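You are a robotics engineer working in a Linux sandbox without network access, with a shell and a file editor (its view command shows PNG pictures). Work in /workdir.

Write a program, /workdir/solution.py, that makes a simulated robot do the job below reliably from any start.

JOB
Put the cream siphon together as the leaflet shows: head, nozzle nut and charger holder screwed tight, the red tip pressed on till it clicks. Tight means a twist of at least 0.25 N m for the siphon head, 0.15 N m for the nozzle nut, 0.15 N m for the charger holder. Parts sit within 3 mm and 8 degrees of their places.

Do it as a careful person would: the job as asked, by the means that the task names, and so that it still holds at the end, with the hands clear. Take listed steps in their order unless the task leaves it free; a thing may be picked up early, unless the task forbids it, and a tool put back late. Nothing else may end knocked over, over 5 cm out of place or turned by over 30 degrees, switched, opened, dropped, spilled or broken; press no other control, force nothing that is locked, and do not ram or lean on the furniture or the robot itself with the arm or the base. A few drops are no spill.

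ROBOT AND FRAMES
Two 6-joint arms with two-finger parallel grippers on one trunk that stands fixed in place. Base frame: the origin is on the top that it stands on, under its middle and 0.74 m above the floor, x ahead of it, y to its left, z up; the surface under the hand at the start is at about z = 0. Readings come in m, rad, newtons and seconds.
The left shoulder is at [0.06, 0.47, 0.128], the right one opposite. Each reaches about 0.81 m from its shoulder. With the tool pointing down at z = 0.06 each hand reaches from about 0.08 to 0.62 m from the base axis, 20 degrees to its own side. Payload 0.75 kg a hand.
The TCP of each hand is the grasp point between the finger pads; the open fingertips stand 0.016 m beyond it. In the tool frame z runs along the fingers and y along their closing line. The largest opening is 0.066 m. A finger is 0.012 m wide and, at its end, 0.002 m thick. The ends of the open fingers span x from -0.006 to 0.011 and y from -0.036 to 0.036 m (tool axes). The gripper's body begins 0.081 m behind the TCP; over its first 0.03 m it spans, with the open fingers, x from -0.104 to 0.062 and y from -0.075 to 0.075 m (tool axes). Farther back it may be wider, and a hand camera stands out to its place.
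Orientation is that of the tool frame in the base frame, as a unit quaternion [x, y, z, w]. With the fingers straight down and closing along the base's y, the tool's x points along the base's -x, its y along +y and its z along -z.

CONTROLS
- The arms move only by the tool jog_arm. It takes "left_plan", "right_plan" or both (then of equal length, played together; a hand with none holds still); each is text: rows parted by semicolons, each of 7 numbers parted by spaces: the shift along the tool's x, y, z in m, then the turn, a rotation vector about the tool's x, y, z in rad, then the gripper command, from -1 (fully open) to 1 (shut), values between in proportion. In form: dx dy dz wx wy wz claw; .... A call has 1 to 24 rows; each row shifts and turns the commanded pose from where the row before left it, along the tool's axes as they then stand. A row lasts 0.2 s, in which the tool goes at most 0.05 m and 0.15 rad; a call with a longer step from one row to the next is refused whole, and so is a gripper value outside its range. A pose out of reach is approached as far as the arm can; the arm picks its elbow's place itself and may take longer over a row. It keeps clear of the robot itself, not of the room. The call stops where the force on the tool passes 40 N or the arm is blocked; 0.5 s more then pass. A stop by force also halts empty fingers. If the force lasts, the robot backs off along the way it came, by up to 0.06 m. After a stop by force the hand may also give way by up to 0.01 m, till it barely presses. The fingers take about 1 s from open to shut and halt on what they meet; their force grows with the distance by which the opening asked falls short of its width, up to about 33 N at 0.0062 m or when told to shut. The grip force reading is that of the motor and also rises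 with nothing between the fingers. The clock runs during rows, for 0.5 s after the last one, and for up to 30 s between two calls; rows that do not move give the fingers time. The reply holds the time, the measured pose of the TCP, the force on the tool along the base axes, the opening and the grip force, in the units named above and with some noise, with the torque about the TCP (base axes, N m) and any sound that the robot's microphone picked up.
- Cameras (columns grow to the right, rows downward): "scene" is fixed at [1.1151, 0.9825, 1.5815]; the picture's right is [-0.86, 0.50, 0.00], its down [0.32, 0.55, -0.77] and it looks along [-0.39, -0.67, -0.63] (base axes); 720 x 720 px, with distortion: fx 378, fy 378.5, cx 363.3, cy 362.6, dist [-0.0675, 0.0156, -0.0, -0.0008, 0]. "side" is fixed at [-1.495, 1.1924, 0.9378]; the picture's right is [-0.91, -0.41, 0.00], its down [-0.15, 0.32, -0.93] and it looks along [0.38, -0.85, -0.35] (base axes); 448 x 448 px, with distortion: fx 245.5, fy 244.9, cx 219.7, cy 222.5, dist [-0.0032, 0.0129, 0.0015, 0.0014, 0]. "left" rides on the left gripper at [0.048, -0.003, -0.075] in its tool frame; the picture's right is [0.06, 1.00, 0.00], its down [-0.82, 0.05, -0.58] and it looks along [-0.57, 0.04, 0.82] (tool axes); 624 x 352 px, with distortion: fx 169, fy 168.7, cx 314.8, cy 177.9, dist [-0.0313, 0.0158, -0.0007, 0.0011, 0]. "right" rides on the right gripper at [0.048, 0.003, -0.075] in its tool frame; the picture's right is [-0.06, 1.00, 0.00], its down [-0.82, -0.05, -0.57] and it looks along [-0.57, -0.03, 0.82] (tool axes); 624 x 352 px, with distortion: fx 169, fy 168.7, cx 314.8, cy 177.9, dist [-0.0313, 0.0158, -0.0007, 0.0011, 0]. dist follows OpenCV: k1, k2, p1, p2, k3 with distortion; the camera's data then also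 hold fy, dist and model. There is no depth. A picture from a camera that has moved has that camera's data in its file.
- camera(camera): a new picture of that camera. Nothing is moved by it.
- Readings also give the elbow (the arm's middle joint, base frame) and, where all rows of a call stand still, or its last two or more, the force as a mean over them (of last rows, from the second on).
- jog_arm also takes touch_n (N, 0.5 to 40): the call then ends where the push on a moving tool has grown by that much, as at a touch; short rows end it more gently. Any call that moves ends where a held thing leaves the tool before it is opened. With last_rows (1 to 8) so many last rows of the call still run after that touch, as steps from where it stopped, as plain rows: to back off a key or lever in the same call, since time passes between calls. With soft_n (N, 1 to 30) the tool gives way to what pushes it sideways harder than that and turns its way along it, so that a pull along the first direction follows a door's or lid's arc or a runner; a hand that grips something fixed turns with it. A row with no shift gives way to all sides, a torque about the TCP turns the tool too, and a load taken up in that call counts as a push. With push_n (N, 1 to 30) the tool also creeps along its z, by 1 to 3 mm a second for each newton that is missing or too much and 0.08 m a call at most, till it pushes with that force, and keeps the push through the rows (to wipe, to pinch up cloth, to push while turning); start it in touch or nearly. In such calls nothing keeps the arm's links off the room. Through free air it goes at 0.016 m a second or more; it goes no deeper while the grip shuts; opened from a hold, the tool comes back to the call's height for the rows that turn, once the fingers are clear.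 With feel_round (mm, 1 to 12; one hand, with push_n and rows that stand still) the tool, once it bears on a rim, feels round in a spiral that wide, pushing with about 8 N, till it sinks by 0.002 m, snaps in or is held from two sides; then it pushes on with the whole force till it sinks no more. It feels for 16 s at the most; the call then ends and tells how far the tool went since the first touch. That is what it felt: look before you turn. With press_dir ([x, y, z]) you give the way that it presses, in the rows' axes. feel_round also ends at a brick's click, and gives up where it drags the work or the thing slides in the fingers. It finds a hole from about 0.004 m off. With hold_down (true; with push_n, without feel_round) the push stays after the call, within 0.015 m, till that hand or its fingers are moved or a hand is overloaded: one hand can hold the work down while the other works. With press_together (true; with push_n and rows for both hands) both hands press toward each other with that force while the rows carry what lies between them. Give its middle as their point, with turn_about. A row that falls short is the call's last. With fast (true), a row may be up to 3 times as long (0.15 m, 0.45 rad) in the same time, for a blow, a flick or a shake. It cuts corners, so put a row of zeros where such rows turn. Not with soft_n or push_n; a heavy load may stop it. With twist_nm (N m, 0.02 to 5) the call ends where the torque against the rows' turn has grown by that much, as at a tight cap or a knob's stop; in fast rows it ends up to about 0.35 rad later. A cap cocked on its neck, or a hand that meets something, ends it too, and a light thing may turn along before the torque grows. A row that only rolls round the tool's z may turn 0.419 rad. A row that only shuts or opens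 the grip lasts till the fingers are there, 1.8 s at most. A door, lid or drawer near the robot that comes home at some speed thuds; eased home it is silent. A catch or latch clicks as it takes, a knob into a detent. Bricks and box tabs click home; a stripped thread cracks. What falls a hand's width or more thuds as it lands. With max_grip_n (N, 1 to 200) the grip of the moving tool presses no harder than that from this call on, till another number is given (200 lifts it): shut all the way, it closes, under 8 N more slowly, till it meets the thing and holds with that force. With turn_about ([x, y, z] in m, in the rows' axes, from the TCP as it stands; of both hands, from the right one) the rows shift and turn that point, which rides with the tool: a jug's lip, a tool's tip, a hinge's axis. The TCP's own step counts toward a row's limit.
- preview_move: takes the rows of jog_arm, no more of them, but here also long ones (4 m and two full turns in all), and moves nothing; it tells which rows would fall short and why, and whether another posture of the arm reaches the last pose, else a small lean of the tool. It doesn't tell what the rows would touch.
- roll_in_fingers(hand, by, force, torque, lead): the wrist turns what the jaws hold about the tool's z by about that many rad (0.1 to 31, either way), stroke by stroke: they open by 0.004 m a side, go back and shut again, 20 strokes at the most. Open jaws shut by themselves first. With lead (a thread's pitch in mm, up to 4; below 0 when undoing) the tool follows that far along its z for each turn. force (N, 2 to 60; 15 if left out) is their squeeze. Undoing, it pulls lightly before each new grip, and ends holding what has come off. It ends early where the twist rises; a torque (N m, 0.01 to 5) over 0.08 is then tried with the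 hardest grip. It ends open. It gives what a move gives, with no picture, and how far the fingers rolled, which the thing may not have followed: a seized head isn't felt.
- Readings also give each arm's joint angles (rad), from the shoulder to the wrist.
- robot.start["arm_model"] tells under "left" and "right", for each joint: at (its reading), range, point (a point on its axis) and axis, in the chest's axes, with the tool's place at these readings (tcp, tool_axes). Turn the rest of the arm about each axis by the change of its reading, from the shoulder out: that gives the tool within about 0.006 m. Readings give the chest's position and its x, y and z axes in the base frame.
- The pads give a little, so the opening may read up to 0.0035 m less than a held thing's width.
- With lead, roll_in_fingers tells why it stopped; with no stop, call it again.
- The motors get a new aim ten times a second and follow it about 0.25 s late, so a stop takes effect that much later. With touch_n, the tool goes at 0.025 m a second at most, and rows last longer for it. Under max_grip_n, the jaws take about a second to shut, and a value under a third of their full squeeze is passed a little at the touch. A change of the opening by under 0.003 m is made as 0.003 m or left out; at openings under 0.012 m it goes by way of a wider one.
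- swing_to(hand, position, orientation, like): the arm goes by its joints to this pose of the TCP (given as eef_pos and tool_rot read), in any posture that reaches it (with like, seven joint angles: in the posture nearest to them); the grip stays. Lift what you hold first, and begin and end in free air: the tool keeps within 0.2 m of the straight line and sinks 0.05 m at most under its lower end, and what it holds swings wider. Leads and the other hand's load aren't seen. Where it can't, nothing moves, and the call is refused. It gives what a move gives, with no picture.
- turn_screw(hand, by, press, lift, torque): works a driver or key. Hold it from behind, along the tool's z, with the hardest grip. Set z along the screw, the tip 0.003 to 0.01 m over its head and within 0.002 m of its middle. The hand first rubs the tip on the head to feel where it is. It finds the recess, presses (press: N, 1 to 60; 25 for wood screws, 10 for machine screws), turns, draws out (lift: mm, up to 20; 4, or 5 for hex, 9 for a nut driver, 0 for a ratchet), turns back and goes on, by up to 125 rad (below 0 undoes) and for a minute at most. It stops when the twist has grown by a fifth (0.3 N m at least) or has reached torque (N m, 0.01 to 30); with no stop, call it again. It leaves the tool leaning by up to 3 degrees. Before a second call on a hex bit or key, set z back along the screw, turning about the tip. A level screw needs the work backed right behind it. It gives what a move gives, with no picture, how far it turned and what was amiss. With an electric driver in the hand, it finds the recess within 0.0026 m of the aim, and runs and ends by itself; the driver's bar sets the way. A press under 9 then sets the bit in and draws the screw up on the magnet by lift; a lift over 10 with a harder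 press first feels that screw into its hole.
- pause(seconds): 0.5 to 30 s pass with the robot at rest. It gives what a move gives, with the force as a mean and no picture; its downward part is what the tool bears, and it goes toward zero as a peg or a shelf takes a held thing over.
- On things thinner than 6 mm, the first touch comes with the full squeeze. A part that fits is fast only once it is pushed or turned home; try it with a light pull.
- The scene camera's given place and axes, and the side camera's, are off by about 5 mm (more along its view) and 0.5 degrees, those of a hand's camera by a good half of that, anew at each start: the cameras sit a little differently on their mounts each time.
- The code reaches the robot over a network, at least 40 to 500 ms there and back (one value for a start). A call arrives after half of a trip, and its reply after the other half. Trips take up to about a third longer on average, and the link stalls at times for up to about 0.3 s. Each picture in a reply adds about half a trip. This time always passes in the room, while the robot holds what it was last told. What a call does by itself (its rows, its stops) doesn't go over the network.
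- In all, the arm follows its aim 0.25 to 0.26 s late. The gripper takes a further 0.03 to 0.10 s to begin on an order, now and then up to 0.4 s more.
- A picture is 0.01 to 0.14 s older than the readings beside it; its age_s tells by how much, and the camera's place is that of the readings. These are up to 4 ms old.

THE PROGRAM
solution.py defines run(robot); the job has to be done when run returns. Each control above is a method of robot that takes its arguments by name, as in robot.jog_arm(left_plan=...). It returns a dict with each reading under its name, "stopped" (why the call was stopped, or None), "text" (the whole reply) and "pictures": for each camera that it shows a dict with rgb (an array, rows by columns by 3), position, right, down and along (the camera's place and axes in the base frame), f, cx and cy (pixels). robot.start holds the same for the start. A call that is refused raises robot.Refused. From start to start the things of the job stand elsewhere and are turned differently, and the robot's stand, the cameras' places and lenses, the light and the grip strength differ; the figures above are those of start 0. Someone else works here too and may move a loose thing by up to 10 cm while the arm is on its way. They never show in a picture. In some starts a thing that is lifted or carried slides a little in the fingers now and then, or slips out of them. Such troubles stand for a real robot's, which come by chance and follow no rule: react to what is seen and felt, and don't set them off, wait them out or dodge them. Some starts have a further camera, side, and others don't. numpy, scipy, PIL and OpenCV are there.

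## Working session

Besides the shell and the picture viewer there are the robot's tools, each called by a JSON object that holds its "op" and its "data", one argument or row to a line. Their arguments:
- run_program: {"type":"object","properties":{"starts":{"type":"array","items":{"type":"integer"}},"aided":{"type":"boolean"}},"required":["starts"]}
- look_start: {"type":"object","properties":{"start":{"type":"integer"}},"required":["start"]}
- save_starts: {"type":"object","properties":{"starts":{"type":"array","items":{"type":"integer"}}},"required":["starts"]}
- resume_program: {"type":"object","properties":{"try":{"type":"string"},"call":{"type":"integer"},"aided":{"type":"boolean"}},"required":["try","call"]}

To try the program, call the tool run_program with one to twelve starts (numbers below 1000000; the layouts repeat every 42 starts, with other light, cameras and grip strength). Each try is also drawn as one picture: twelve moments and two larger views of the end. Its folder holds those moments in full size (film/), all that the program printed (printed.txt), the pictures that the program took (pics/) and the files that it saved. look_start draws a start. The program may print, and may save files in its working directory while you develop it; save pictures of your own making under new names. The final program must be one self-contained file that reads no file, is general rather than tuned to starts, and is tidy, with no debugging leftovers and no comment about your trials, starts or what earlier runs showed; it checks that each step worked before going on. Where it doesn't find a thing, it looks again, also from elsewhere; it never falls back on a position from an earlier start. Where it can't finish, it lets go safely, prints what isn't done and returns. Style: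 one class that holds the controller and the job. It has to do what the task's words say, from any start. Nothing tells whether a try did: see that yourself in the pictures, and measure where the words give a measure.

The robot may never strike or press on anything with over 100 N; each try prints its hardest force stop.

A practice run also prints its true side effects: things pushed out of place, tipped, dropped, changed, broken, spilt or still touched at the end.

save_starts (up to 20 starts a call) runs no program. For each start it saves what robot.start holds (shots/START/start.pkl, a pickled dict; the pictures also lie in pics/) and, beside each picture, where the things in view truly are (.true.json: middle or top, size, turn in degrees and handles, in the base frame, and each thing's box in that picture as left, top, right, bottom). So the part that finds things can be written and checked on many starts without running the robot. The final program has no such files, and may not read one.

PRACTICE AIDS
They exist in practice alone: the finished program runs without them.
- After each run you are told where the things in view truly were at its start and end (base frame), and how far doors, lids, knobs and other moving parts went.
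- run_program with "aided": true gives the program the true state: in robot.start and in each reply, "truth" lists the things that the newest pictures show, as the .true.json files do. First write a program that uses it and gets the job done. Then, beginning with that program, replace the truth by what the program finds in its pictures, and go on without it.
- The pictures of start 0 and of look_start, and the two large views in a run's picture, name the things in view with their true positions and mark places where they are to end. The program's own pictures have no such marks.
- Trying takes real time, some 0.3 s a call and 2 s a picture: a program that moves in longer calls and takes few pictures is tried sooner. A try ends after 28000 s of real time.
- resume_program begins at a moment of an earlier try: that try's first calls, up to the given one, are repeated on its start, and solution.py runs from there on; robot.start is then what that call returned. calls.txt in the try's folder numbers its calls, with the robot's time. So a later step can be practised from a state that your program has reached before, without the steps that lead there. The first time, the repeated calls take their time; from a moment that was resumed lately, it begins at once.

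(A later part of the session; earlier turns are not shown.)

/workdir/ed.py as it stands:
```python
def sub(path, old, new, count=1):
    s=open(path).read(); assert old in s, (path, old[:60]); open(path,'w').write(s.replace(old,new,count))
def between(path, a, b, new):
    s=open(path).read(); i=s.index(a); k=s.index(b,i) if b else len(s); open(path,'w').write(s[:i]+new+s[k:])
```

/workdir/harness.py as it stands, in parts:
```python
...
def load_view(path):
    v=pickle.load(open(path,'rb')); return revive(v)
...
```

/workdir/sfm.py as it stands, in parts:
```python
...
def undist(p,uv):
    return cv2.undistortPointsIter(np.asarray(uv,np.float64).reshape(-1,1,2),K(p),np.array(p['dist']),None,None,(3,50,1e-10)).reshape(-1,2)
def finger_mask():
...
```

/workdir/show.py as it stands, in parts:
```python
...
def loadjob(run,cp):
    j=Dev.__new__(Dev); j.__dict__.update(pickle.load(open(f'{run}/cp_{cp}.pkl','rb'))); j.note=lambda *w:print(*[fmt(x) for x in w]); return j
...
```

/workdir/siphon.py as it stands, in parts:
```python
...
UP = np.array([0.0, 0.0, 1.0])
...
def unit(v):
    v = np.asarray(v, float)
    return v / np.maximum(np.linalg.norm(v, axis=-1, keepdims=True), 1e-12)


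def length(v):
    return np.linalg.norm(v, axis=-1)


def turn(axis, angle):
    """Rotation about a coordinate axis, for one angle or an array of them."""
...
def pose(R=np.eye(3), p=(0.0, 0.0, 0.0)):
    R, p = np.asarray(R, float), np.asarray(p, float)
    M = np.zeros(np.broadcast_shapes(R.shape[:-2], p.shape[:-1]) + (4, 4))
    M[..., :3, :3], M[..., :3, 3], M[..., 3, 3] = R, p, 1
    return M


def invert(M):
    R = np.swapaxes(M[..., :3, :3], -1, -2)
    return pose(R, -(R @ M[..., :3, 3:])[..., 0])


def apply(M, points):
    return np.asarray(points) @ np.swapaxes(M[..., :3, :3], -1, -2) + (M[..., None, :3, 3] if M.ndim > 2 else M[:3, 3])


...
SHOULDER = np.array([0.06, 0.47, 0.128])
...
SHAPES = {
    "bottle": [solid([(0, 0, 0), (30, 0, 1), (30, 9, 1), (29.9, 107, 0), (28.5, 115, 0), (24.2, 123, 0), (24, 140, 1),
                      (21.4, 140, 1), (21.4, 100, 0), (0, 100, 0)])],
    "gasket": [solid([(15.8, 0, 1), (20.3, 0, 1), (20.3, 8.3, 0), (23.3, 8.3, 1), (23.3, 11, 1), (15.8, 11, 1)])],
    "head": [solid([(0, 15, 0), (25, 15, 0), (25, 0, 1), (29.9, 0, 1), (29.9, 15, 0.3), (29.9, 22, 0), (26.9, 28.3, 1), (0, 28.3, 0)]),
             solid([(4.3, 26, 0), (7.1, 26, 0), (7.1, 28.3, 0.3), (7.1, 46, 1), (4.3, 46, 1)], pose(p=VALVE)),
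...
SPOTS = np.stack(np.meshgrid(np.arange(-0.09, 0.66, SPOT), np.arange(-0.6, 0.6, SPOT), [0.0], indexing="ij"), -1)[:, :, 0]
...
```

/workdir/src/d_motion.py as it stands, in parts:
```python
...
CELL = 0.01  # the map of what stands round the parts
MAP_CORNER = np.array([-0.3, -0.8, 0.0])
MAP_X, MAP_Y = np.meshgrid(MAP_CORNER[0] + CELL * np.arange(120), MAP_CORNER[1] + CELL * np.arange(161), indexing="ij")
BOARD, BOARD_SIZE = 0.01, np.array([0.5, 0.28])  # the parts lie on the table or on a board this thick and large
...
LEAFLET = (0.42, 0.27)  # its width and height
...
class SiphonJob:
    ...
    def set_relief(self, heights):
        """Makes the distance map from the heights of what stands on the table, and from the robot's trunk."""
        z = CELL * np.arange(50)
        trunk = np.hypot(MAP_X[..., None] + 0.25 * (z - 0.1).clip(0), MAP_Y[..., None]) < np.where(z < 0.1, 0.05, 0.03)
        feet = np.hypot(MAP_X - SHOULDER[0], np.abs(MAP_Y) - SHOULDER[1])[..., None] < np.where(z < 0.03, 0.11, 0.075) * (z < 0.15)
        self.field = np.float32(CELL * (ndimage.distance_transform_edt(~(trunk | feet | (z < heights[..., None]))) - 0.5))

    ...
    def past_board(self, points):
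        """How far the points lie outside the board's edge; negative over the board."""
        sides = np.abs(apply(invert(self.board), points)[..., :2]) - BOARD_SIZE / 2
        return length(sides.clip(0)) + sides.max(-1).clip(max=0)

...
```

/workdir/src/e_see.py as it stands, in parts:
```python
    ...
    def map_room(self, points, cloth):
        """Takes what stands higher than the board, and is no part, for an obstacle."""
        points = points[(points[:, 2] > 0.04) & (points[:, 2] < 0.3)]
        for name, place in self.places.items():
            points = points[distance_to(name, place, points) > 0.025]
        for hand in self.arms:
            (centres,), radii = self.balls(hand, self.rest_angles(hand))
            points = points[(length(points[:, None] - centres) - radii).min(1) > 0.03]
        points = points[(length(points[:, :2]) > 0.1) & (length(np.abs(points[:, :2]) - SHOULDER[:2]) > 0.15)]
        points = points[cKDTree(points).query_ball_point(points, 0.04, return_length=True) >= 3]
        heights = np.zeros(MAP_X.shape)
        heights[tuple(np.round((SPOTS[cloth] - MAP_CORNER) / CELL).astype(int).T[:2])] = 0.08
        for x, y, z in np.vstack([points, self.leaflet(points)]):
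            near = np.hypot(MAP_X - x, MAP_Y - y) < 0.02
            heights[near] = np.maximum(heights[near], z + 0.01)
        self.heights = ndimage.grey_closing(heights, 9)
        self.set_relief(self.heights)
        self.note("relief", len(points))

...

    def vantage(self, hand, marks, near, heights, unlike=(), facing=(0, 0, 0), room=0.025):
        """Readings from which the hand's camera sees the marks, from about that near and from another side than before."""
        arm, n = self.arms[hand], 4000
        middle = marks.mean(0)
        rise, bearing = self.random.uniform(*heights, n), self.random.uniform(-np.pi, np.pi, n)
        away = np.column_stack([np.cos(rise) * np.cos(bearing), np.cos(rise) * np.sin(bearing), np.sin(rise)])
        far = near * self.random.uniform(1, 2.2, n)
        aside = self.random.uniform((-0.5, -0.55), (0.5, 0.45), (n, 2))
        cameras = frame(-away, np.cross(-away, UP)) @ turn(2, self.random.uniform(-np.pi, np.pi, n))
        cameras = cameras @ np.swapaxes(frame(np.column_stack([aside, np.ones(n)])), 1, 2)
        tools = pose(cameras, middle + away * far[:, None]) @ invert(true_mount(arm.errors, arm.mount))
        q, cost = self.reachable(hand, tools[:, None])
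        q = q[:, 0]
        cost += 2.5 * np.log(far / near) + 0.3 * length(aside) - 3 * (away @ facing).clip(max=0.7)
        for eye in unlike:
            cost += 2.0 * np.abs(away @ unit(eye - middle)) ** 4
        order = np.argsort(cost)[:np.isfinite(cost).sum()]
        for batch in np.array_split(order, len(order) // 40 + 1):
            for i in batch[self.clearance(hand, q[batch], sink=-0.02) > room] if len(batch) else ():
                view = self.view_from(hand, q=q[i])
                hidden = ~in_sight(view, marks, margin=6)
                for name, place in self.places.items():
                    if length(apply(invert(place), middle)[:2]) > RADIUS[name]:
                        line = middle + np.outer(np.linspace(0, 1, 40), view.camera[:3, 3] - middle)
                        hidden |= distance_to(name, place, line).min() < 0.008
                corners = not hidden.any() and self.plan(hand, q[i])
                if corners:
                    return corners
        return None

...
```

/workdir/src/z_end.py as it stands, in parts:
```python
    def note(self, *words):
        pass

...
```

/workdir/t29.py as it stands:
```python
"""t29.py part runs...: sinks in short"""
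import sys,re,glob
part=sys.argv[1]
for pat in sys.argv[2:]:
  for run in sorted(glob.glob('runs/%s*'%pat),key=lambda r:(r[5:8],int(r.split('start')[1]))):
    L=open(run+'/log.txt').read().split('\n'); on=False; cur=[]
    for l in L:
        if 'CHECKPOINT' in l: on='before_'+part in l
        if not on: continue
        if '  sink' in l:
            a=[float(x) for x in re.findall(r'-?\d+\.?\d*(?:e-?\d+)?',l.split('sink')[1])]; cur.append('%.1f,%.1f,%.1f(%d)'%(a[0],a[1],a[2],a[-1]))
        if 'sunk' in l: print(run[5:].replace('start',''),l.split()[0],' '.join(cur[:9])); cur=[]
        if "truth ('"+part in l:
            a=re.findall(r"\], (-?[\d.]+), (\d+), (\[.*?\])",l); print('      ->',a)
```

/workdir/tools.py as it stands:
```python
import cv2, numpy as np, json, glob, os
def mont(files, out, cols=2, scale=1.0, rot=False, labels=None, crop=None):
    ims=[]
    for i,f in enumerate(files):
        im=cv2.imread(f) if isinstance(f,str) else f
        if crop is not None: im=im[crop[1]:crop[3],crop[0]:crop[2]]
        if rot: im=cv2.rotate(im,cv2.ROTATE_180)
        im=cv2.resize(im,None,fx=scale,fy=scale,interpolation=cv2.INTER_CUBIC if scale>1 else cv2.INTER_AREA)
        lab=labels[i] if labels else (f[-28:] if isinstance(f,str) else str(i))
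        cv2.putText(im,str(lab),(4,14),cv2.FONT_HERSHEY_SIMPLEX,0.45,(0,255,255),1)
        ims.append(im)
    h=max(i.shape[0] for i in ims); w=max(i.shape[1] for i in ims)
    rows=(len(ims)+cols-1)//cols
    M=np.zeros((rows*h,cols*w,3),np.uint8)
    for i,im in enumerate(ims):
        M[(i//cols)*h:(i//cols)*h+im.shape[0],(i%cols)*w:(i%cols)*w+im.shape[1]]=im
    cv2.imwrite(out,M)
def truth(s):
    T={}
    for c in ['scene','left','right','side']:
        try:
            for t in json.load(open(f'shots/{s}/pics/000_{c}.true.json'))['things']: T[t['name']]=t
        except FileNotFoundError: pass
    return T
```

```bash
cd /workdir; for p in head nut charger tip; do echo $p; python t29.py $p 024 | grep -v -- '->' | cut -c1-175; done; python t29.py holder 024 | grep -v -- '->' | cut -c1-100
```

```text
head
024_1 [174 0.2,1.1,0.8(1) 0.2,0.7,-0.6(1) 0.1,-0.6,-4.4(1) 0.3,-0.1,-6.0(1) -0.9,-0.5,-7.8(2) -0.1,-0.7,-8.3(1) 0.1,-0.0,-9.7(4)
024_5 [175 0.0,0.5,1.5(0) 0.5,-0.8,-1.3(0) -0.1,0.3,-5.0(1) -0.7,-0.2,-6.6(0) 0.2,-0.4,-11.2(3)
024_6 [204 -1.1,0.3,0.2(0) -0.3,0.6,-0.7(0) 1.3,-0.1,1.1(-3) 0.3,-0.5,1.4(-1) -0.7,-0.5,-1.0(-1) -0.1,0.8,-6.6(0) 1.2,-0.7,-9.5(7) 0.8,-0.3,-9.5(6)
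024_7 [190 0.2,0.2,-3.5(0) 0.1,-0.4,-5.4(0) 0.0,0.1,-7.4(-2) 0.1,0.2,-7.4(-3) 0.3,0.0,-7.2(0) 0.1,0.1,-7.6(-1) 0.8,0.4,-9.2(5) 0.1,0.1,-9.3(2) 0.3,0.4,-9.3(6)
024_8 [201 0.3,0.4,-0.4(0) 0.3,0.1,-3.1(0) 0.2,0.3,-11.4(0)
024_9 [182 0.7,-0.3,1.0(0) -0.2,-0.0,-3.5(0) -0.4,0.8,-6.4(1) 0.1,0.1,-8.7(1) 0.1,0.2,-8.7(4) 0.4,-0.8,-8.9(15) 0.5,-0.7,-8.9(13)
024_10 [170 -0.1,-0.4,3.2(2) -0.1,0.5,1.4(1) 0.3,1.0,-3.0(1) -0.2,0.0,-4.7(2) 0.1,-0.4,-7.4(1) 0.1,-0.3,-8.3(4) 0.1,-1.1,-8.2(7) 0.5,-1.2,-8.3(9) 0.2,-1.1,-8.4(9)
024_12 [202 0.1,0.5,-0.8(-1) -0.0,-0.2,-0.6(0) 0.3,0.6,-6.5(-2) 0.2,0.6,-7.3(1) 0.4,-0.4,-9.1(2) 0.4,-1.1,-9.1(3) 0.4,-0.8,-9.1(7) -0.1,0.5,-9.4(0) 0.1,-0.3,-9.2(1)
024_13 [267 -0.0,0.2,4.2(0) -0.3,-1.6,0.2(1) 0.3,0.0,-3.8(0) 0.4,0.9,-8.6(-1) 0.6,-0.1,-8.4(2) 0.6,-0.1,-8.6(5) 0.0,-0.0,-8.4(0) -0.1,-0.5,-8.2(0)
024_14 [225 1.1,1.3,-0.2(0) 1.3,1.0,-0.4(0) -0.6,-0.3,-3.6(0) -0.9,-2.1,-3.0(6) 0.0,-0.3,-7.1(0) -0.2,-0.7,-7.9(2) -0.4,-0.8,-8.6(9) -0.5,-0.8,-8.5(12) -0.5,-0.7,-8.6(6)
024_15 [176 0.2,-0.2,-2.2(0) 0.7,0.4,-8.8(0) 0.6,0.4,-9.0(1) 0.4,0.3,-9.0(-3) 0.3,0.2,-9.0(-3) -0.1,-0.3,-8.8(-1) -0.4,-0.9,-8.8(5) -0.4,-0.9,-8.8(9)
nut
024_1 [475 -0.6,0.1,2.0(1) -0.4,-0.9,-0.3(2) 0.5,0.1,-4.7(2) -0.1,0.5,-6.6(2) 0.0,0.1,-9.2(4) -0.1,-1.3,-14.2(1) -0.2,-0.0,-14.4(2) 0.2,0.1,-14.5(4) 0.5,0.5,-14.9(6)
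024_5 [624 -0.2,-1.2,3.4(0) -0.4,-0.7,1.2(2) -0.4,0.8,-2.4(1) -0.1,0.2,-2.3(2) -0.1,0.1,-4.3(1) -0.1,-0.1,-7.3(2) 0.2,0.4,-10.6(3) 0.3,-0.2,-14.3(-1) 0.5,-0.5,-15.1(5)
024_6 [470 -0.6,-0.4,0.4(-1) 0.4,-1.3,-4.6(2) 0.9,-1.3,-5.4(2) -0.2,0.3,-8.3(3) 0.1,0.6,-9.9(3) 0.2,-0.5,-13.6(4) -0.1,-0.6,-14.5(3) 0.3,-0.8,-14.7(6) 0.5,-0.7,-14.7(10)
024_7 [564 0.9,0.4,-0.9(1) -0.4,-0.8,-4.3(3) -0.7,-0.1,-5.9(1) -0.4,0.6,-8.7(1) 0.3,0.1,-11.2(2) 0.3,0.7,-14.4(2) -0.0,0.3,-14.5(5) 0.1,-0.1,-14.5(6) 0.1,-0.0,-14.6(7)
024_9 [363 0.9,-1.9,-0.1(0) 0.0,0.2,-3.9(0) 0.5,0.5,-4.8(1) -0.0,0.4,-8.2(-2) 0.5,-0.8,-8.6(2) 0.1,-0.4,-11.0(3) -0.6,0.8,-14.5(2) -0.4,0.1,-15.5(3) -0.2,-0.3,-15.6(3)
024_10 [384 -0.4,-0.3,1.3(3) 0.2,0.5,-1.8(2) 0.3,1.2,-4.3(1) 0.1,-1.0,-7.6(3) -0.5,-0.9,-10.4(3) -0.4,-0.6,-10.8(3) 0.8,0.6,-15.1(3) 0.6,0.6,-15.2(4) 0.5,0.6,-15.2(4)
024_12 [396 0.2,0.1,-1.2(4) -0.3,0.8,-4.9(4) -0.3,-0.7,-7.9(3) 0.4,-0.7,-10.3(5) -0.1,-0.3,-14.3(5) -0.8,-0.2,-14.3(7) -0.3,-0.0,-14.4(10) -0.4,-0.3,-16.0(9)
024_14 [418 0.6,0.3,-2.2(-3) -0.5,0.8,-4.4(1) -0.4,0.7,-3.8(0) 0.4,-0.1,-7.3(0) -0.5,-1.4,-8.5(1) -0.3,0.1,-10.1(4) -0.0,1.5,-14.9(4) 0.4,0.2,-15.0(4) 0.6,-0.2,-15.2(4)
024_15 [407 0.8,0.4,1.1(2) -0.4,-0.4,-2.4(3) -0.2,-0.5,-4.5(2) -0.5,0.2,-7.9(2) -0.5,0.5,-10.6(2) 0.0,0.5,-11.2(1) 0.5,0.5,-13.6(5) 0.6,0.4,-13.7(5) 0.2,-0.6,-13.6(6)
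charger
024_1 [601 0.5,0.5,2.4(3) -0.4,0.5,-1.5(3) -0.1,-0.1,-4.8(3) 0.1,-0.2,-6.2(3) -0.2,0.1,-10.6(8)
024_5 [752 0.1,-0.3,-1.9(2) -0.3,-0.0,-4.2(2) 0.1,0.1,-7.0(2) -0.1,0.0,-10.1(1) -0.1,0.0,-10.1(3) -1.1,0.1,-10.0(7) -1.4,0.2,-9.9(12)
024_6 [622 -0.7,-1.1,1.8(2) 0.3,0.5,-0.5(2) -0.0,0.1,-4.2(2) 0.2,-0.1,-6.1(3) 0.5,-0.0,-9.4(2) 1.2,-0.2,-10.4(10) 1.1,-0.3,-10.4(13) 0.7,0.1,-10.5(9) 0.4,0.3,-10.6(12)
024_7 [694 0.5,0.5,0.4(1) -0.2,0.2,-1.8(3) -0.1,0.0,-4.3(3) -0.5,0.0,-8.4(3) -0.4,0.1,-10.1(9) 1.2,-0.1,-11.0(15)
024_9 [479 -0.2,0.3,-2.2(2) 1.0,-0.5,-4.3(3) -0.3,0.3,-9.0(2) -0.2,0.1,-10.2(4) -0.2,0.1,-10.0(2) -0.4,0.0,-10.1(-1) 0.7,-0.4,-9.9(0)
024_10 [559 0.5,0.5,0.3(3) -0.5,0.4,-1.0(3) 0.5,-0.3,-4.8(2) 0.1,0.1,-8.4(3) 0.0,0.3,-10.2(8) 0.4,0.1,-10.3(12) 0.3,0.1,-10.4(13) 0.2,-0.0,-10.5(14)
024_12 [564 0.2,-0.2,-1.1(2) 0.1,-0.2,-4.4(2) 0.4,-0.1,-5.6(2) 0.0,0.1,-8.8(4) -2.3,0.2,-9.7(11) -0.9,-0.0,-11.9(14)
024_14 [565 0.8,0.3,-0.7(2) 0.2,0.2,-3.3(2) 0.2,-0.1,-7.5(2) -0.1,-0.0,-10.0(3) 0.7,0.1,-10.0(4) 0.9,0.0,-10.1(2) -0.6,0.4,-10.3(-1) -0.4,0.3,-10.4(-1) -0.2,0.2,-10.4(0)
024_15 [568 -0.2,-1.0,2.2(1) 0.1,0.2,-0.1(4) -0.4,-0.1,-3.3(2) -0.5,0.2,-5.5(3) -0.3,-0.4,-9.6(4) -0.3,-0.2,-9.6(5) -0.3,-0.4,-9.6(2)
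tip
024_1 [772 0.6,0.3,0.6(2) -0.2,-0.1,-0.4(3) -0.6,-0.1,-1.7(4) -0.4,-0.1,-1.7(5) -0.1,-0.2,-2.4(5) 0.0,-0.0,-2.8(7) 0.3,0.1,-4.6(8) 0.1,0.0,-5.3(10) 0.1,0.0,-5.7(9)
024_6 [894 -0.8,0.7,0.8(1) -1.1,0.0,-0.4(2) -0.3,-0.3,-1.9(4) 0.1,-0.1,-2.8(4) -0.4,-0.0,-4.7(6) -0.6,-0.0,-5.1(8) -0.5,-0.1,-5.5(8) -0.3,0.1,-5.6(7)
024_7 [898 -0.1,-0.6,0.2(3) -0.2,0.2,-1.0(3) 0.1,0.4,-2.0(5) 0.0,0.3,-2.5(3) -0.1,0.4,-3.2(6) 0.0,0.1,-5.5(7) 0.1,0.0,-5.5(7)
024_9 [694 -0.5,0.1,0.5(3) -0.4,-0.0,-1.2(2) 0.3,0.0,-2.2(2) 0.1,-0.0,-3.5(7) 0.0,-0.4,-4.0(7) 0.1,-0.3,-5.5(8) 0.0,-0.2,-5.7(7)
024_10 [906 -0.6,-0.3,1.2(2) -0.1,0.7,-1.4(4) -0.1,0.6,-2.8(5) 0.0,0.2,-3.1(9) -0.3,-1.0,-5.1(6) -0.2,-0.5,-5.4(8) -0.3,-0.3,-6.0(7)
024_12 [761 0.7,-0.1,3.5(1) -0.4,-0.9,-2.0(0) -0.1,-0.1,-3.2(5) -0.7,0.0,-4.7(7) -0.7,0.1,-5.9(11)
024_14 [781 0.3,0.2,1.9(1) 0.2,0.1,-0.9(3) 0.1,-0.0,-1.2(3) 0.2,-0.2,-2.2(5) 0.1,-0.1,-2.9(6) 0.0,0.1,-3.4(7) -0.1,-0.0,-4.6(6) -0.2,0.1,-5.3(9) -0.4,0.2,-5.7(10)
024_15 [759 -0.7,-0.0,0.3(3) -0.8,-0.8,-0.3(3) 0.5,0.1,-1.5(4) 0.4,0.1,-2.3(4) 0.3,0.2,-2.8(6) 0.1,0.2,-3.1(6) -0.1,0.3,-4.6(6) -0.1,0.1,-5.3(8) -0.1,0.1,-5.5(9)
024_1 [654 0.9,-0.0,1.8(2) -0.6,0.0,-1.9(2) -0.1,-0.1,-3.4(1) -0.6,0.4,-7.1(2) -0.1,-0.3,-10.6(2) 0.
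024_6 [766 -0.2,-0.4,0.2(2) 0.5,0.5,-2.3(3) 0.6,0.9,-5.7(3) -0.3,-0.8,-9.2(4) -0.6,0.1,-11.9(3) -0.8
024_7 [775 -0.4,0.2,0.6(2) 0.1,0.0,-1.8(2) 0.0,-0.2,-4.4(1) -0.4,-0.0,-8.0(2) 0.3,-0.5,-10.9(2) 0.7,
024_9 [553 -0.0,-0.2,3.6(3) -0.0,0.0,1.1(3) -0.7,0.4,-1.9(2) -0.6,-0.6,-5.7(2) 1.5,0.3,-8.1(2) 0.3,-
024_10 [634 0.6,0.6,4.6(8) 0.7,-0.3,4.7(10) 0.7,0.0,4.6(9) -0.5,0.3,4.4(10)
024_10 [650 -0.0,-0.2,3.8(10) -0.1,0.3,3.6(11) -0.1,0.3,3.5(12) 0.2,-0.9,3.1(11)
024_10 [658 -0.9,-0.5,3.4(7) -0.2,0.3,3.5(10) -0.0,0.1,3.5(12) 0.1,-0.4,3.4(11)
024_10 [688 -0.0,0.7,3.3(11) -0.0,0.1,3.3(11) 0.0,-0.1,3.2(13) 0.1,-0.4,3.1(14)
024_10 [696 -0.1,-1.1,3.8(9) -0.9,-0.4,3.5(11) -0.9,-0.2,3.5(10) 0.8,0.3,3.6(9)
024_10 [775 -1.5,0.5,-0.2(4) 1.0,-0.3,-2.4(2) -0.4,-1.5,-5.5(2) 0.7,0.3,-9.2(3) -0.5,0.2,-12.6(3) 0.
024_12 [621 -0.7,0.2,1.2(2) -0.9,0.3,-1.6(3) 0.9,-0.4,-4.8(2) 0.1,0.1,-7.1(2) -0.1,-0.1,-10.7(2) 0.4
024_14 [639 -0.1,0.7,-1.7(2) -0.6,-0.2,-3.8(2) -0.5,-1.7,-7.0(3) -0.3,-1.0,-9.4(3) -0.0,0.5,-12.6(2)
024_15 [642 0.4,-0.1,2.8(3) -0.0,-1.0,-2.8(3) -1.0,-0.0,-5.2(3) 1.1,0.9,-8.3(3) 1.0,0.3,-10.7(3) -1.
```

```bash
cd /workdir; cat t25.py; python - <<'EOF'
import json,glob,numpy as np
for n in (0,5,6,13):
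    T={}
    for f in glob.glob('shots/%d/pics/*.true.json'%n):
        d=json.load(open(f)); d=d if isinstance(d,list) else d.get('things',d)
        for t in d: T[t['name']]=t
    print(n,[(k,v['centre'],v.get('size'),v['yaw'],v['tilt']) for k,v in T.items() if 'leaflet' in k or 'holder' in k or 'board' in k], [k for k in T])
EOF
ls runs/024_start5 runs/024_start5/film
```

```text
from show import *
import sys
maps=[]; np.set_printoptions(precision=2)
for n in sys.argv[2:]:
    j,V=cal(n); T=V[-1].truth; L=[]; j.note=lambda *w:L.append(w); j.places={}; j.built={'bottle':0}
    j.read_room(V,j.points); sp=j.work_spot(); print(n,[w for w in L if w[0]=='gap'],sp,length(sp[0]-j.places['bottle'][:3,3]).round(3))
    im=cv2.resize(cv2.applyColorMap(np.uint8(j.heights.clip(0,0.3)*850),cv2.COLORMAP_JET),None,fx=3,fy=3,interpolation=0)
    px=lambda p:np.int32(((np.array(p)[...,:2]-MAP_CORNER[:2])/CELL*3+1.5)[...,::-1])
    e=T['siphon leaflet']; c=apply(pose(turn(2,np.radians(e['yaw'])),e['centre']),np.array([(1,1,0),(1,-1,0),(-1,-1,0),(-1,1,0)])*e['size']/2); cv2.polylines(im,[px(c).copy()],True,(255,255,255))
    for k,P in j.places.items(): cv2.circle(im,tuple(px(middle_of(k,P))),3,(255,255,255))
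    cv2.circle(im,tuple(px(sp[0])),9,(0,255,0))
    maps.append(im[::-1,::-1][:300].copy())
    del j.note; pickle.dump(j.__dict__,open('cal/cp_f%s.pkl'%n,'wb'))
mont(maps,sys.argv[1],cols=4)
0 [('charger holder', [0.347, -0.087, 0.024], [0.027, 0.027, 0.073], -78.0, 90), ('siphon parts board', [0.302, -0.035, 0.014], [0.5, 0.28, 0.027], -106.0, 0), ('siphon leaflet', [0.597, -0.032, 0.133], [0.42, 0.193, 0.265], -100.0, 0)] ['siphon bottle', 'head gasket', 'valve piston', 'gas charger', 'siphon head', 'nozzle nut', 'charger holder', 'tulip tip', 'siphon parts board', 'siphon leaflet']
5 [('charger holder', [0.487, -0.003, 0.013], [0.027, 0.027, 0.073], 5.0, 90), ('siphon parts board', [0.317, 0.062, 0.014], [0.5, 0.28, 0.027], -83.0, 0), ('siphon leaflet', [0.587, 0.092, 0.133], [0.42, 0.193, 0.265], -85.0, 0)] ['siphon bottle', 'head gasket', 'valve piston', 'gas charger', 'siphon head', 'nozzle nut', 'charger holder', 'tulip tip', 'siphon parts board', 'siphon leaflet']
6 [('charger holder', [0.338, -0.202, 0.023], [0.027, 0.027, 0.073], 15.0, 89), ('siphon parts board', [0.304, -0.043, 0.014], [0.5, 0.28, 0.027], -91.0, 0), ('siphon leaflet', [0.567, -0.082, 0.133], [0.42, 0.193, 0.265], -91.0, 0)] ['siphon bottle', 'head gasket', 'valve piston', 'gas charger', 'siphon head', 'nozzle nut', 'charger holder', 'tulip tip', 'siphon parts board', 'siphon leaflet', 'green staff t-shirt']
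13 [('charger holder', [0.365, -0.065, 0.023], [0.027, 0.027, 0.073], -53.0, 90), ('siphon parts board', [0.274, -0.089, 0.014], [0.5, 0.28, 0.027], -93.0, 0), ('siphon leaflet', [0.54, -0.121, 0.133], [0.42, 0.193, 0.265], -92.0, 0)] ['siphon bottle', 'head gasket', 'valve piston', 'gas charger', 'siphon head', 'nozzle nut', 'charger holder', 'tulip tip', 'siphon parts board', 'siphon leaflet', 'green staff t-shirt']
runs/024_start5:
calls.pkl
calls.txt
cp_before_bottle.pkl
cp_before_charger.pkl
cp_before_gasket.pkl
cp_before_head.pkl
cp_before_holder.pkl
cp_before_nut.pkl
cp_before_piston.pkl
cp_on_head.pkl
cp_on_nut.pkl
film
film.png
log.txt
pics
printed.txt
solution.py
views

runs/024_start5/film:
00_0s.png
01_53s.png
02_109s.png
03_181s.png
04_285s.png
05_397s.png
06_607s.png
07_797s.png
08_988s.png
09_1225s.png
10_1439s.png
11_1695s.png
```

```bash
cd /workdir; python - <<'EOF'
import json,glob,numpy as np
from siphon import *
for n in range(40):
    T={}
    for f in glob.glob('shots/%d/pics/*.true.json'%n):
        d=json.load(open(f)); d=d if isinstance(d,list) else d.get('things',d)
        for t in d: T[t['name']]=t
    L=T['siphon leaflet']; M=invert(pose(turn(2,np.radians(L['yaw'])),L['centre']))
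    near=[(k.split()[-1],int(1000*(-apply(M,v['centre'])[1]-0.0965)),int(1000*apply(M,v['centre'])[0]),int(v['yaw']-L['yaw'])%180,v['tilt'],round(min(length(np.array(v['centre'][:2])-SHOULDER[:2]*(1,s)) for s in (1,-1)),2)) for k,v in T.items() if k.split()[-1] in SHAPES and -apply(M,v['centre'])[1]-0.0965<0.07]
    if near: print(n,str(near).replace('np.float64',''))
EOF
python - <<'EOF'
from show import *
N=sorted(int(f[-8:-4]) for f in glob.glob('runs/024_start5/views/*.pkl')); print([n for n in N if 755<n<790])
ims=[load_view('runs/024_start5/views/%04d.pkl'%n).rgb[...,::-1].copy() for n in (761,763,3,26)]
mont(ims,'v/a.png',cols=2)
EOF
```

```text
1 [('charger', 27, 241, 5, 0, (0.55))]
2 [('holder', 65, 158, 142, 90, (0.39))]
4 [('gasket', 44, -124, 171, 0, (0.53)), ('holder', 42, 16, 21, 90, (0.52))]
5 [('holder', 11, 85, 90, 90, (0.63))]
6 [('charger', 30, 172, 176, 0, (0.44))]
7 [('holder', 48, 234, 139, 90, (0.44))]
10 [('charger', 29, 62, 173, 0, (0.54)), ('head', 56, -118, 91, 0, (0.46))]
11 [('bottle', 49, 122, 173, 0, (0.44))]
13 [('bottle', 63, 26, 178, 0, (0.46))]
14 [('holder', 45, 237, 70, 89, (0.56))]
[756, 761, 763, 766, 768, 770, 772, 774, 777, 780, 783, 786, 788]Traceback (most recent call last):
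  File "<stdin>", line 8, in <module>
KeyError: 'siphon leaflet'
```

View /workdir/v/a.png

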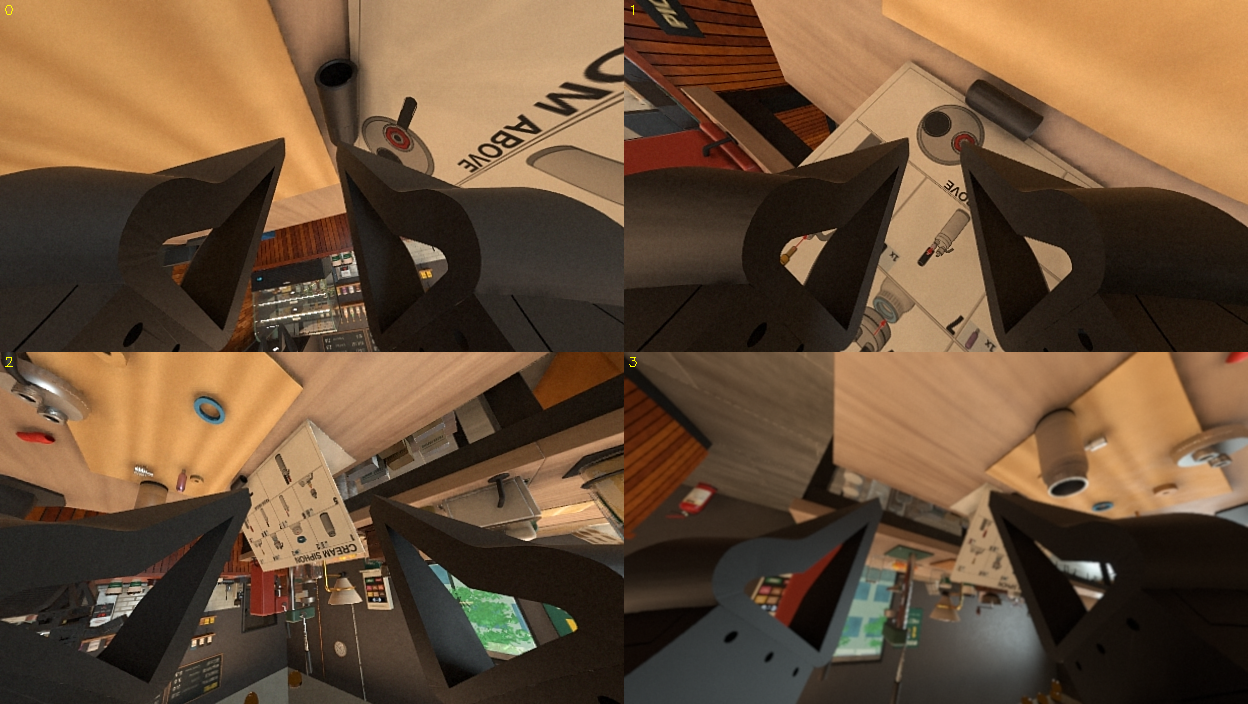

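```bash
cd /workdir; ls cal | tr '\n' ' '; python - <<'EOF'
from ed import *
sub('src/d_motion.py','''MAP_X, MAP_Y = np.meshgrid(MAP_CORNER[0] + CELL * np.arange(120), MAP_CORNER[1] + CELL * np.arange(161), indexing="ij")''',
'''MAP = MAP_CORNER + CELL * np.moveaxis(np.indices((120, 161, 50)), 0, -1)
MAP_X, MAP_Y = MAP[:, :, 0, 0], MAP[:, :, 0, 1]''')
sub('src/d_motion.py','z = CELL * np.arange(50)\n','z = MAP[0, 0, :, 2]\n')
between('src/e_see.py','        heights = np.zeros(MAP_X.shape)\n        heights[tuple','    def vantage','''        from_leaflet = self.leaflet(points)
        points = points[from_leaflet(points) > 0.025]
        heights = np.zeros(MAP_X.shape)
        heights[tuple(np.round((SPOTS[cloth] - MAP_CORNER) / CELL).astype(int).T[:2])] = 0.08
        for x, y, z in points[cKDTree(points).query_ball_point(points, 0.04, return_length=True) >= 3]:
            near = np.hypot(MAP_X - x, MAP_Y - y) < 0.02
            heights[near] = np.maximum(heights[near], z + 0.01)
        self.heights = ndimage.grey_closing(heights, 9)
        self.set_relief(self.heights)
        self.field = np.minimum(self.field, np.float32(from_leaflet(MAP)))
        self.note("relief", len(points))

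    def leaflet(self, points):
        """The distance from the leaflet, as a function of points. The leaflet is the steep sheet that most of the given points lie on."""
        points = points[points[:, 0] > 0.25]
        if len(points) < 10:
            return lambda spots: self.past_board(spots) + (spots[..., 0] < self.board[0, 3]) - 0.02
        a, b, c = points[self.random.integers(len(points), size=(3, 500))]
        normals = unit(np.cross(b - a, c - a))
        on = (np.abs(((points - a[:, None]) * normals[:, None]).sum(-1)) < 0.006) & (length(normals[:, :2]) > 0.7)[:, None]
        points = points[on[on.sum(1).argmax()]]
        points = points[length(points - np.median(points, 0)) < 0.35]
        middle = points.mean(0)
        front = np.linalg.svd(points - middle, full_matrices=False)[2][2]
        front, along = -np.sign(front[0]) * front, unit(np.cross(front, UP))
        ends = np.percentile(points @ along, (1, 99))
        half = np.ptp(ends) / 2 + np.clip(LEAFLET[0] - np.ptp(ends), 0.02, 0.08)
        self.note("leaflet", len(points), middle, front, along, ends, half)
        return lambda spots: np.maximum(np.maximum((spots - middle) @ front, spots[..., 2] - LEAFLET[1]), np.abs(spots @ along - ends.mean()) - half)

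''')
sub('src/e_see.py','''        points = points[cKDTree(points).query_ball_point(points, 0.04, return_length=True) >= 3]
        from_leaflet''','''        from_leaflet''')
EOF
./build.sh; cat > t43.py <<'EOF'
from show import *
import sys
for n in sys.argv[1:]:
    j=loadjob('cal','f'+n); T=pickle.load(open(sorted(glob.glob(j.run_dir+'/views/*.pkl'))[20],'rb')).truth; L=[]; j.note=lambda *w:L.append(w)
    j.map_room(j.points,np.zeros(SPOTS.shape[:2],bool)); _,k,mid,front,along,ends,half=L[0]
    e=T['siphon leaflet']; M=invert(pose(turn(2,np.radians(e['yaw'])),np.array(e['centre'])*(1,1,0))); m=apply(M,mid); f=M[:3,:3]@front
    c=apply(M,mid+along*(ends.mean()-mid@along))[0]
    print(n,k,'foot %.3f slope %.1f yaw %.1f ends %.3f %.3f'%(m@f/f[1],np.degrees(np.arcsin(f[2])),np.degrees(f[0]),c-half,c+half),L[1])
EOF
python t43.py 0 1 2 3 4 5 6 7 8 9 10 11 12 13 14 15
```

```text
cp_0.pkl cp_1.pkl cp_10.pkl cp_11.pkl cp_12.pkl cp_13.pkl cp_14.pkl cp_15.pkl cp_2.pkl cp_3.pkl cp_4.pkl cp_5.pkl cp_6.pkl cp_7.pkl cp_8.pkl cp_9.pkl cp_f0.pkl cp_f1.pkl cp_f10.pkl cp_f11.pkl cp_f12.pkl cp_f13.pkl cp_f14.pkl cp_f15.pkl cp_f2.pkl cp_f3.pkl cp_f4.pkl cp_f5.pkl cp_f6.pkl cp_f7.pkl cp_f8.pkl cp_f9.pkl 0 155 foot -0.099 slope 29.6 yaw 0.6 ends -0.212 0.229 ('relief', 21)
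1 180 foot -0.098 slope 29.4 yaw -0.4 ends -0.232 0.224 ('relief', 3)
2 204 foot -0.094 slope 29.6 yaw -0.5 ends -0.217 0.237 ('relief', 9)
3 149 foot -0.099 slope 29.9 yaw -0.2 ends -0.230 0.221 ('relief', 27)
4 184 foot -0.098 slope 30.2 yaw 0.0 ends -0.227 0.240 ('relief', 5)
5 148 foot -0.103 slope 29.9 yaw 0.2 ends -0.234 0.226 ('relief', 2)
6 174 foot -0.106 slope 30.2 yaw 0.0 ends -0.226 0.254 ('relief', 7)
7 172 foot -0.098 slope 29.4 yaw -0.1 ends -0.214 0.229 ('relief', 3)
8 136 foot -0.090 slope 29.7 yaw 0.2 ends -0.227 0.213 ('relief', 0)
9 183 foot -0.099 slope 29.7 yaw -0.1 ends -0.249 0.221 ('relief', 5)
10 145 foot -0.099 slope 29.9 yaw -0.0 ends -0.228 0.231 ('relief', 8)
11 166 foot -0.100 slope 30.3 yaw 0.1 ends -0.220 0.233 ('relief', 5)
12 204 foot -0.100 slope 29.9 yaw -0.0 ends -0.223 0.247 ('relief', 8)
13 110 foot -0.099 slope 30.0 yaw -0.7 ends -0.224 0.251 ('relief', 4)
14 120 foot -0.103 slope 30.5 yaw 0.7 ends -0.243 0.218 ('relief', 1)
15 196 foot -0.099 slope 29.8 yaw -0.2 ends -0.226 0.243 ('relief', 29)
```

```bash
cd /workdir; python - <<'EOF'
import json,glob,numpy as np
from siphon import *
for n in range(15,40):
    T={}
    for f in glob.glob('shots/%d/pics/*.true.json'%n):
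        d=json.load(open(f)); d=d if isinstance(d,list) else d.get('things',d)
        for t in d: T[t['name']]=t
    if 'siphon leaflet' not in T: print(n,'no leaflet',list(T)); continue
    L=T['siphon leaflet']; M=invert(pose(turn(2,np.radians(L['yaw'])),L['centre']))
    far=lambda v: min(length(np.array(v['centre'][:2])-SHOULDER[:2]*(1,s)) for s in (1,-1))
    near=[(k.split()[-1],int(1000*(-apply(M,v['centre'])[1]-0.0965)),int(1000*apply(M,v['centre'])[0]),v['tilt'],round(far(v),2)) for k,v in T.items() if k.split()[-1] in SHAPES and (-apply(M,v['centre'])[1]-0.0965<0.05 or far(v)>0.56 or far(v)<0.22 or length(v['centre'][:2])<0.14)]
    if near: print(n,str(near).replace('np.float64',''))
EOF
```

```text
15 no leaflet ['siphon bottle', 'head gasket', 'valve piston', 'gas charger', 'siphon head', 'nozzle nut', 'charger holder', 'tulip tip', 'green staff t-shirt']
16 [('holder', 71, 4, 90, (0.6))]
17 [('bottle', 122, 34, 0, (0.57))]
20 [('bottle', 107, 330, 0, (0.17)), ('holder', 48, 98, 90, (0.37))]
28 [('holder', 44, 165, 89, (0.45))]
29 [('holder', 160, 286, 90, (0.21))]
30 [('piston', 277, -215, 0, (0.19)), ('charger', 35, 48, 0, (0.55))]
33 [('tip', 288, 23, 87, (0.47))]
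35 [('piston', 35, -171, 0, (0.53))]
36 [('charger', 95, 8, 0, (0.57))]
37 [('charger', 101, 53, 0, (0.59))]
38 [('holder', 51, -70, 90, (0.58))]
39 [('charger', 86, -43, 0, (0.57))]
```

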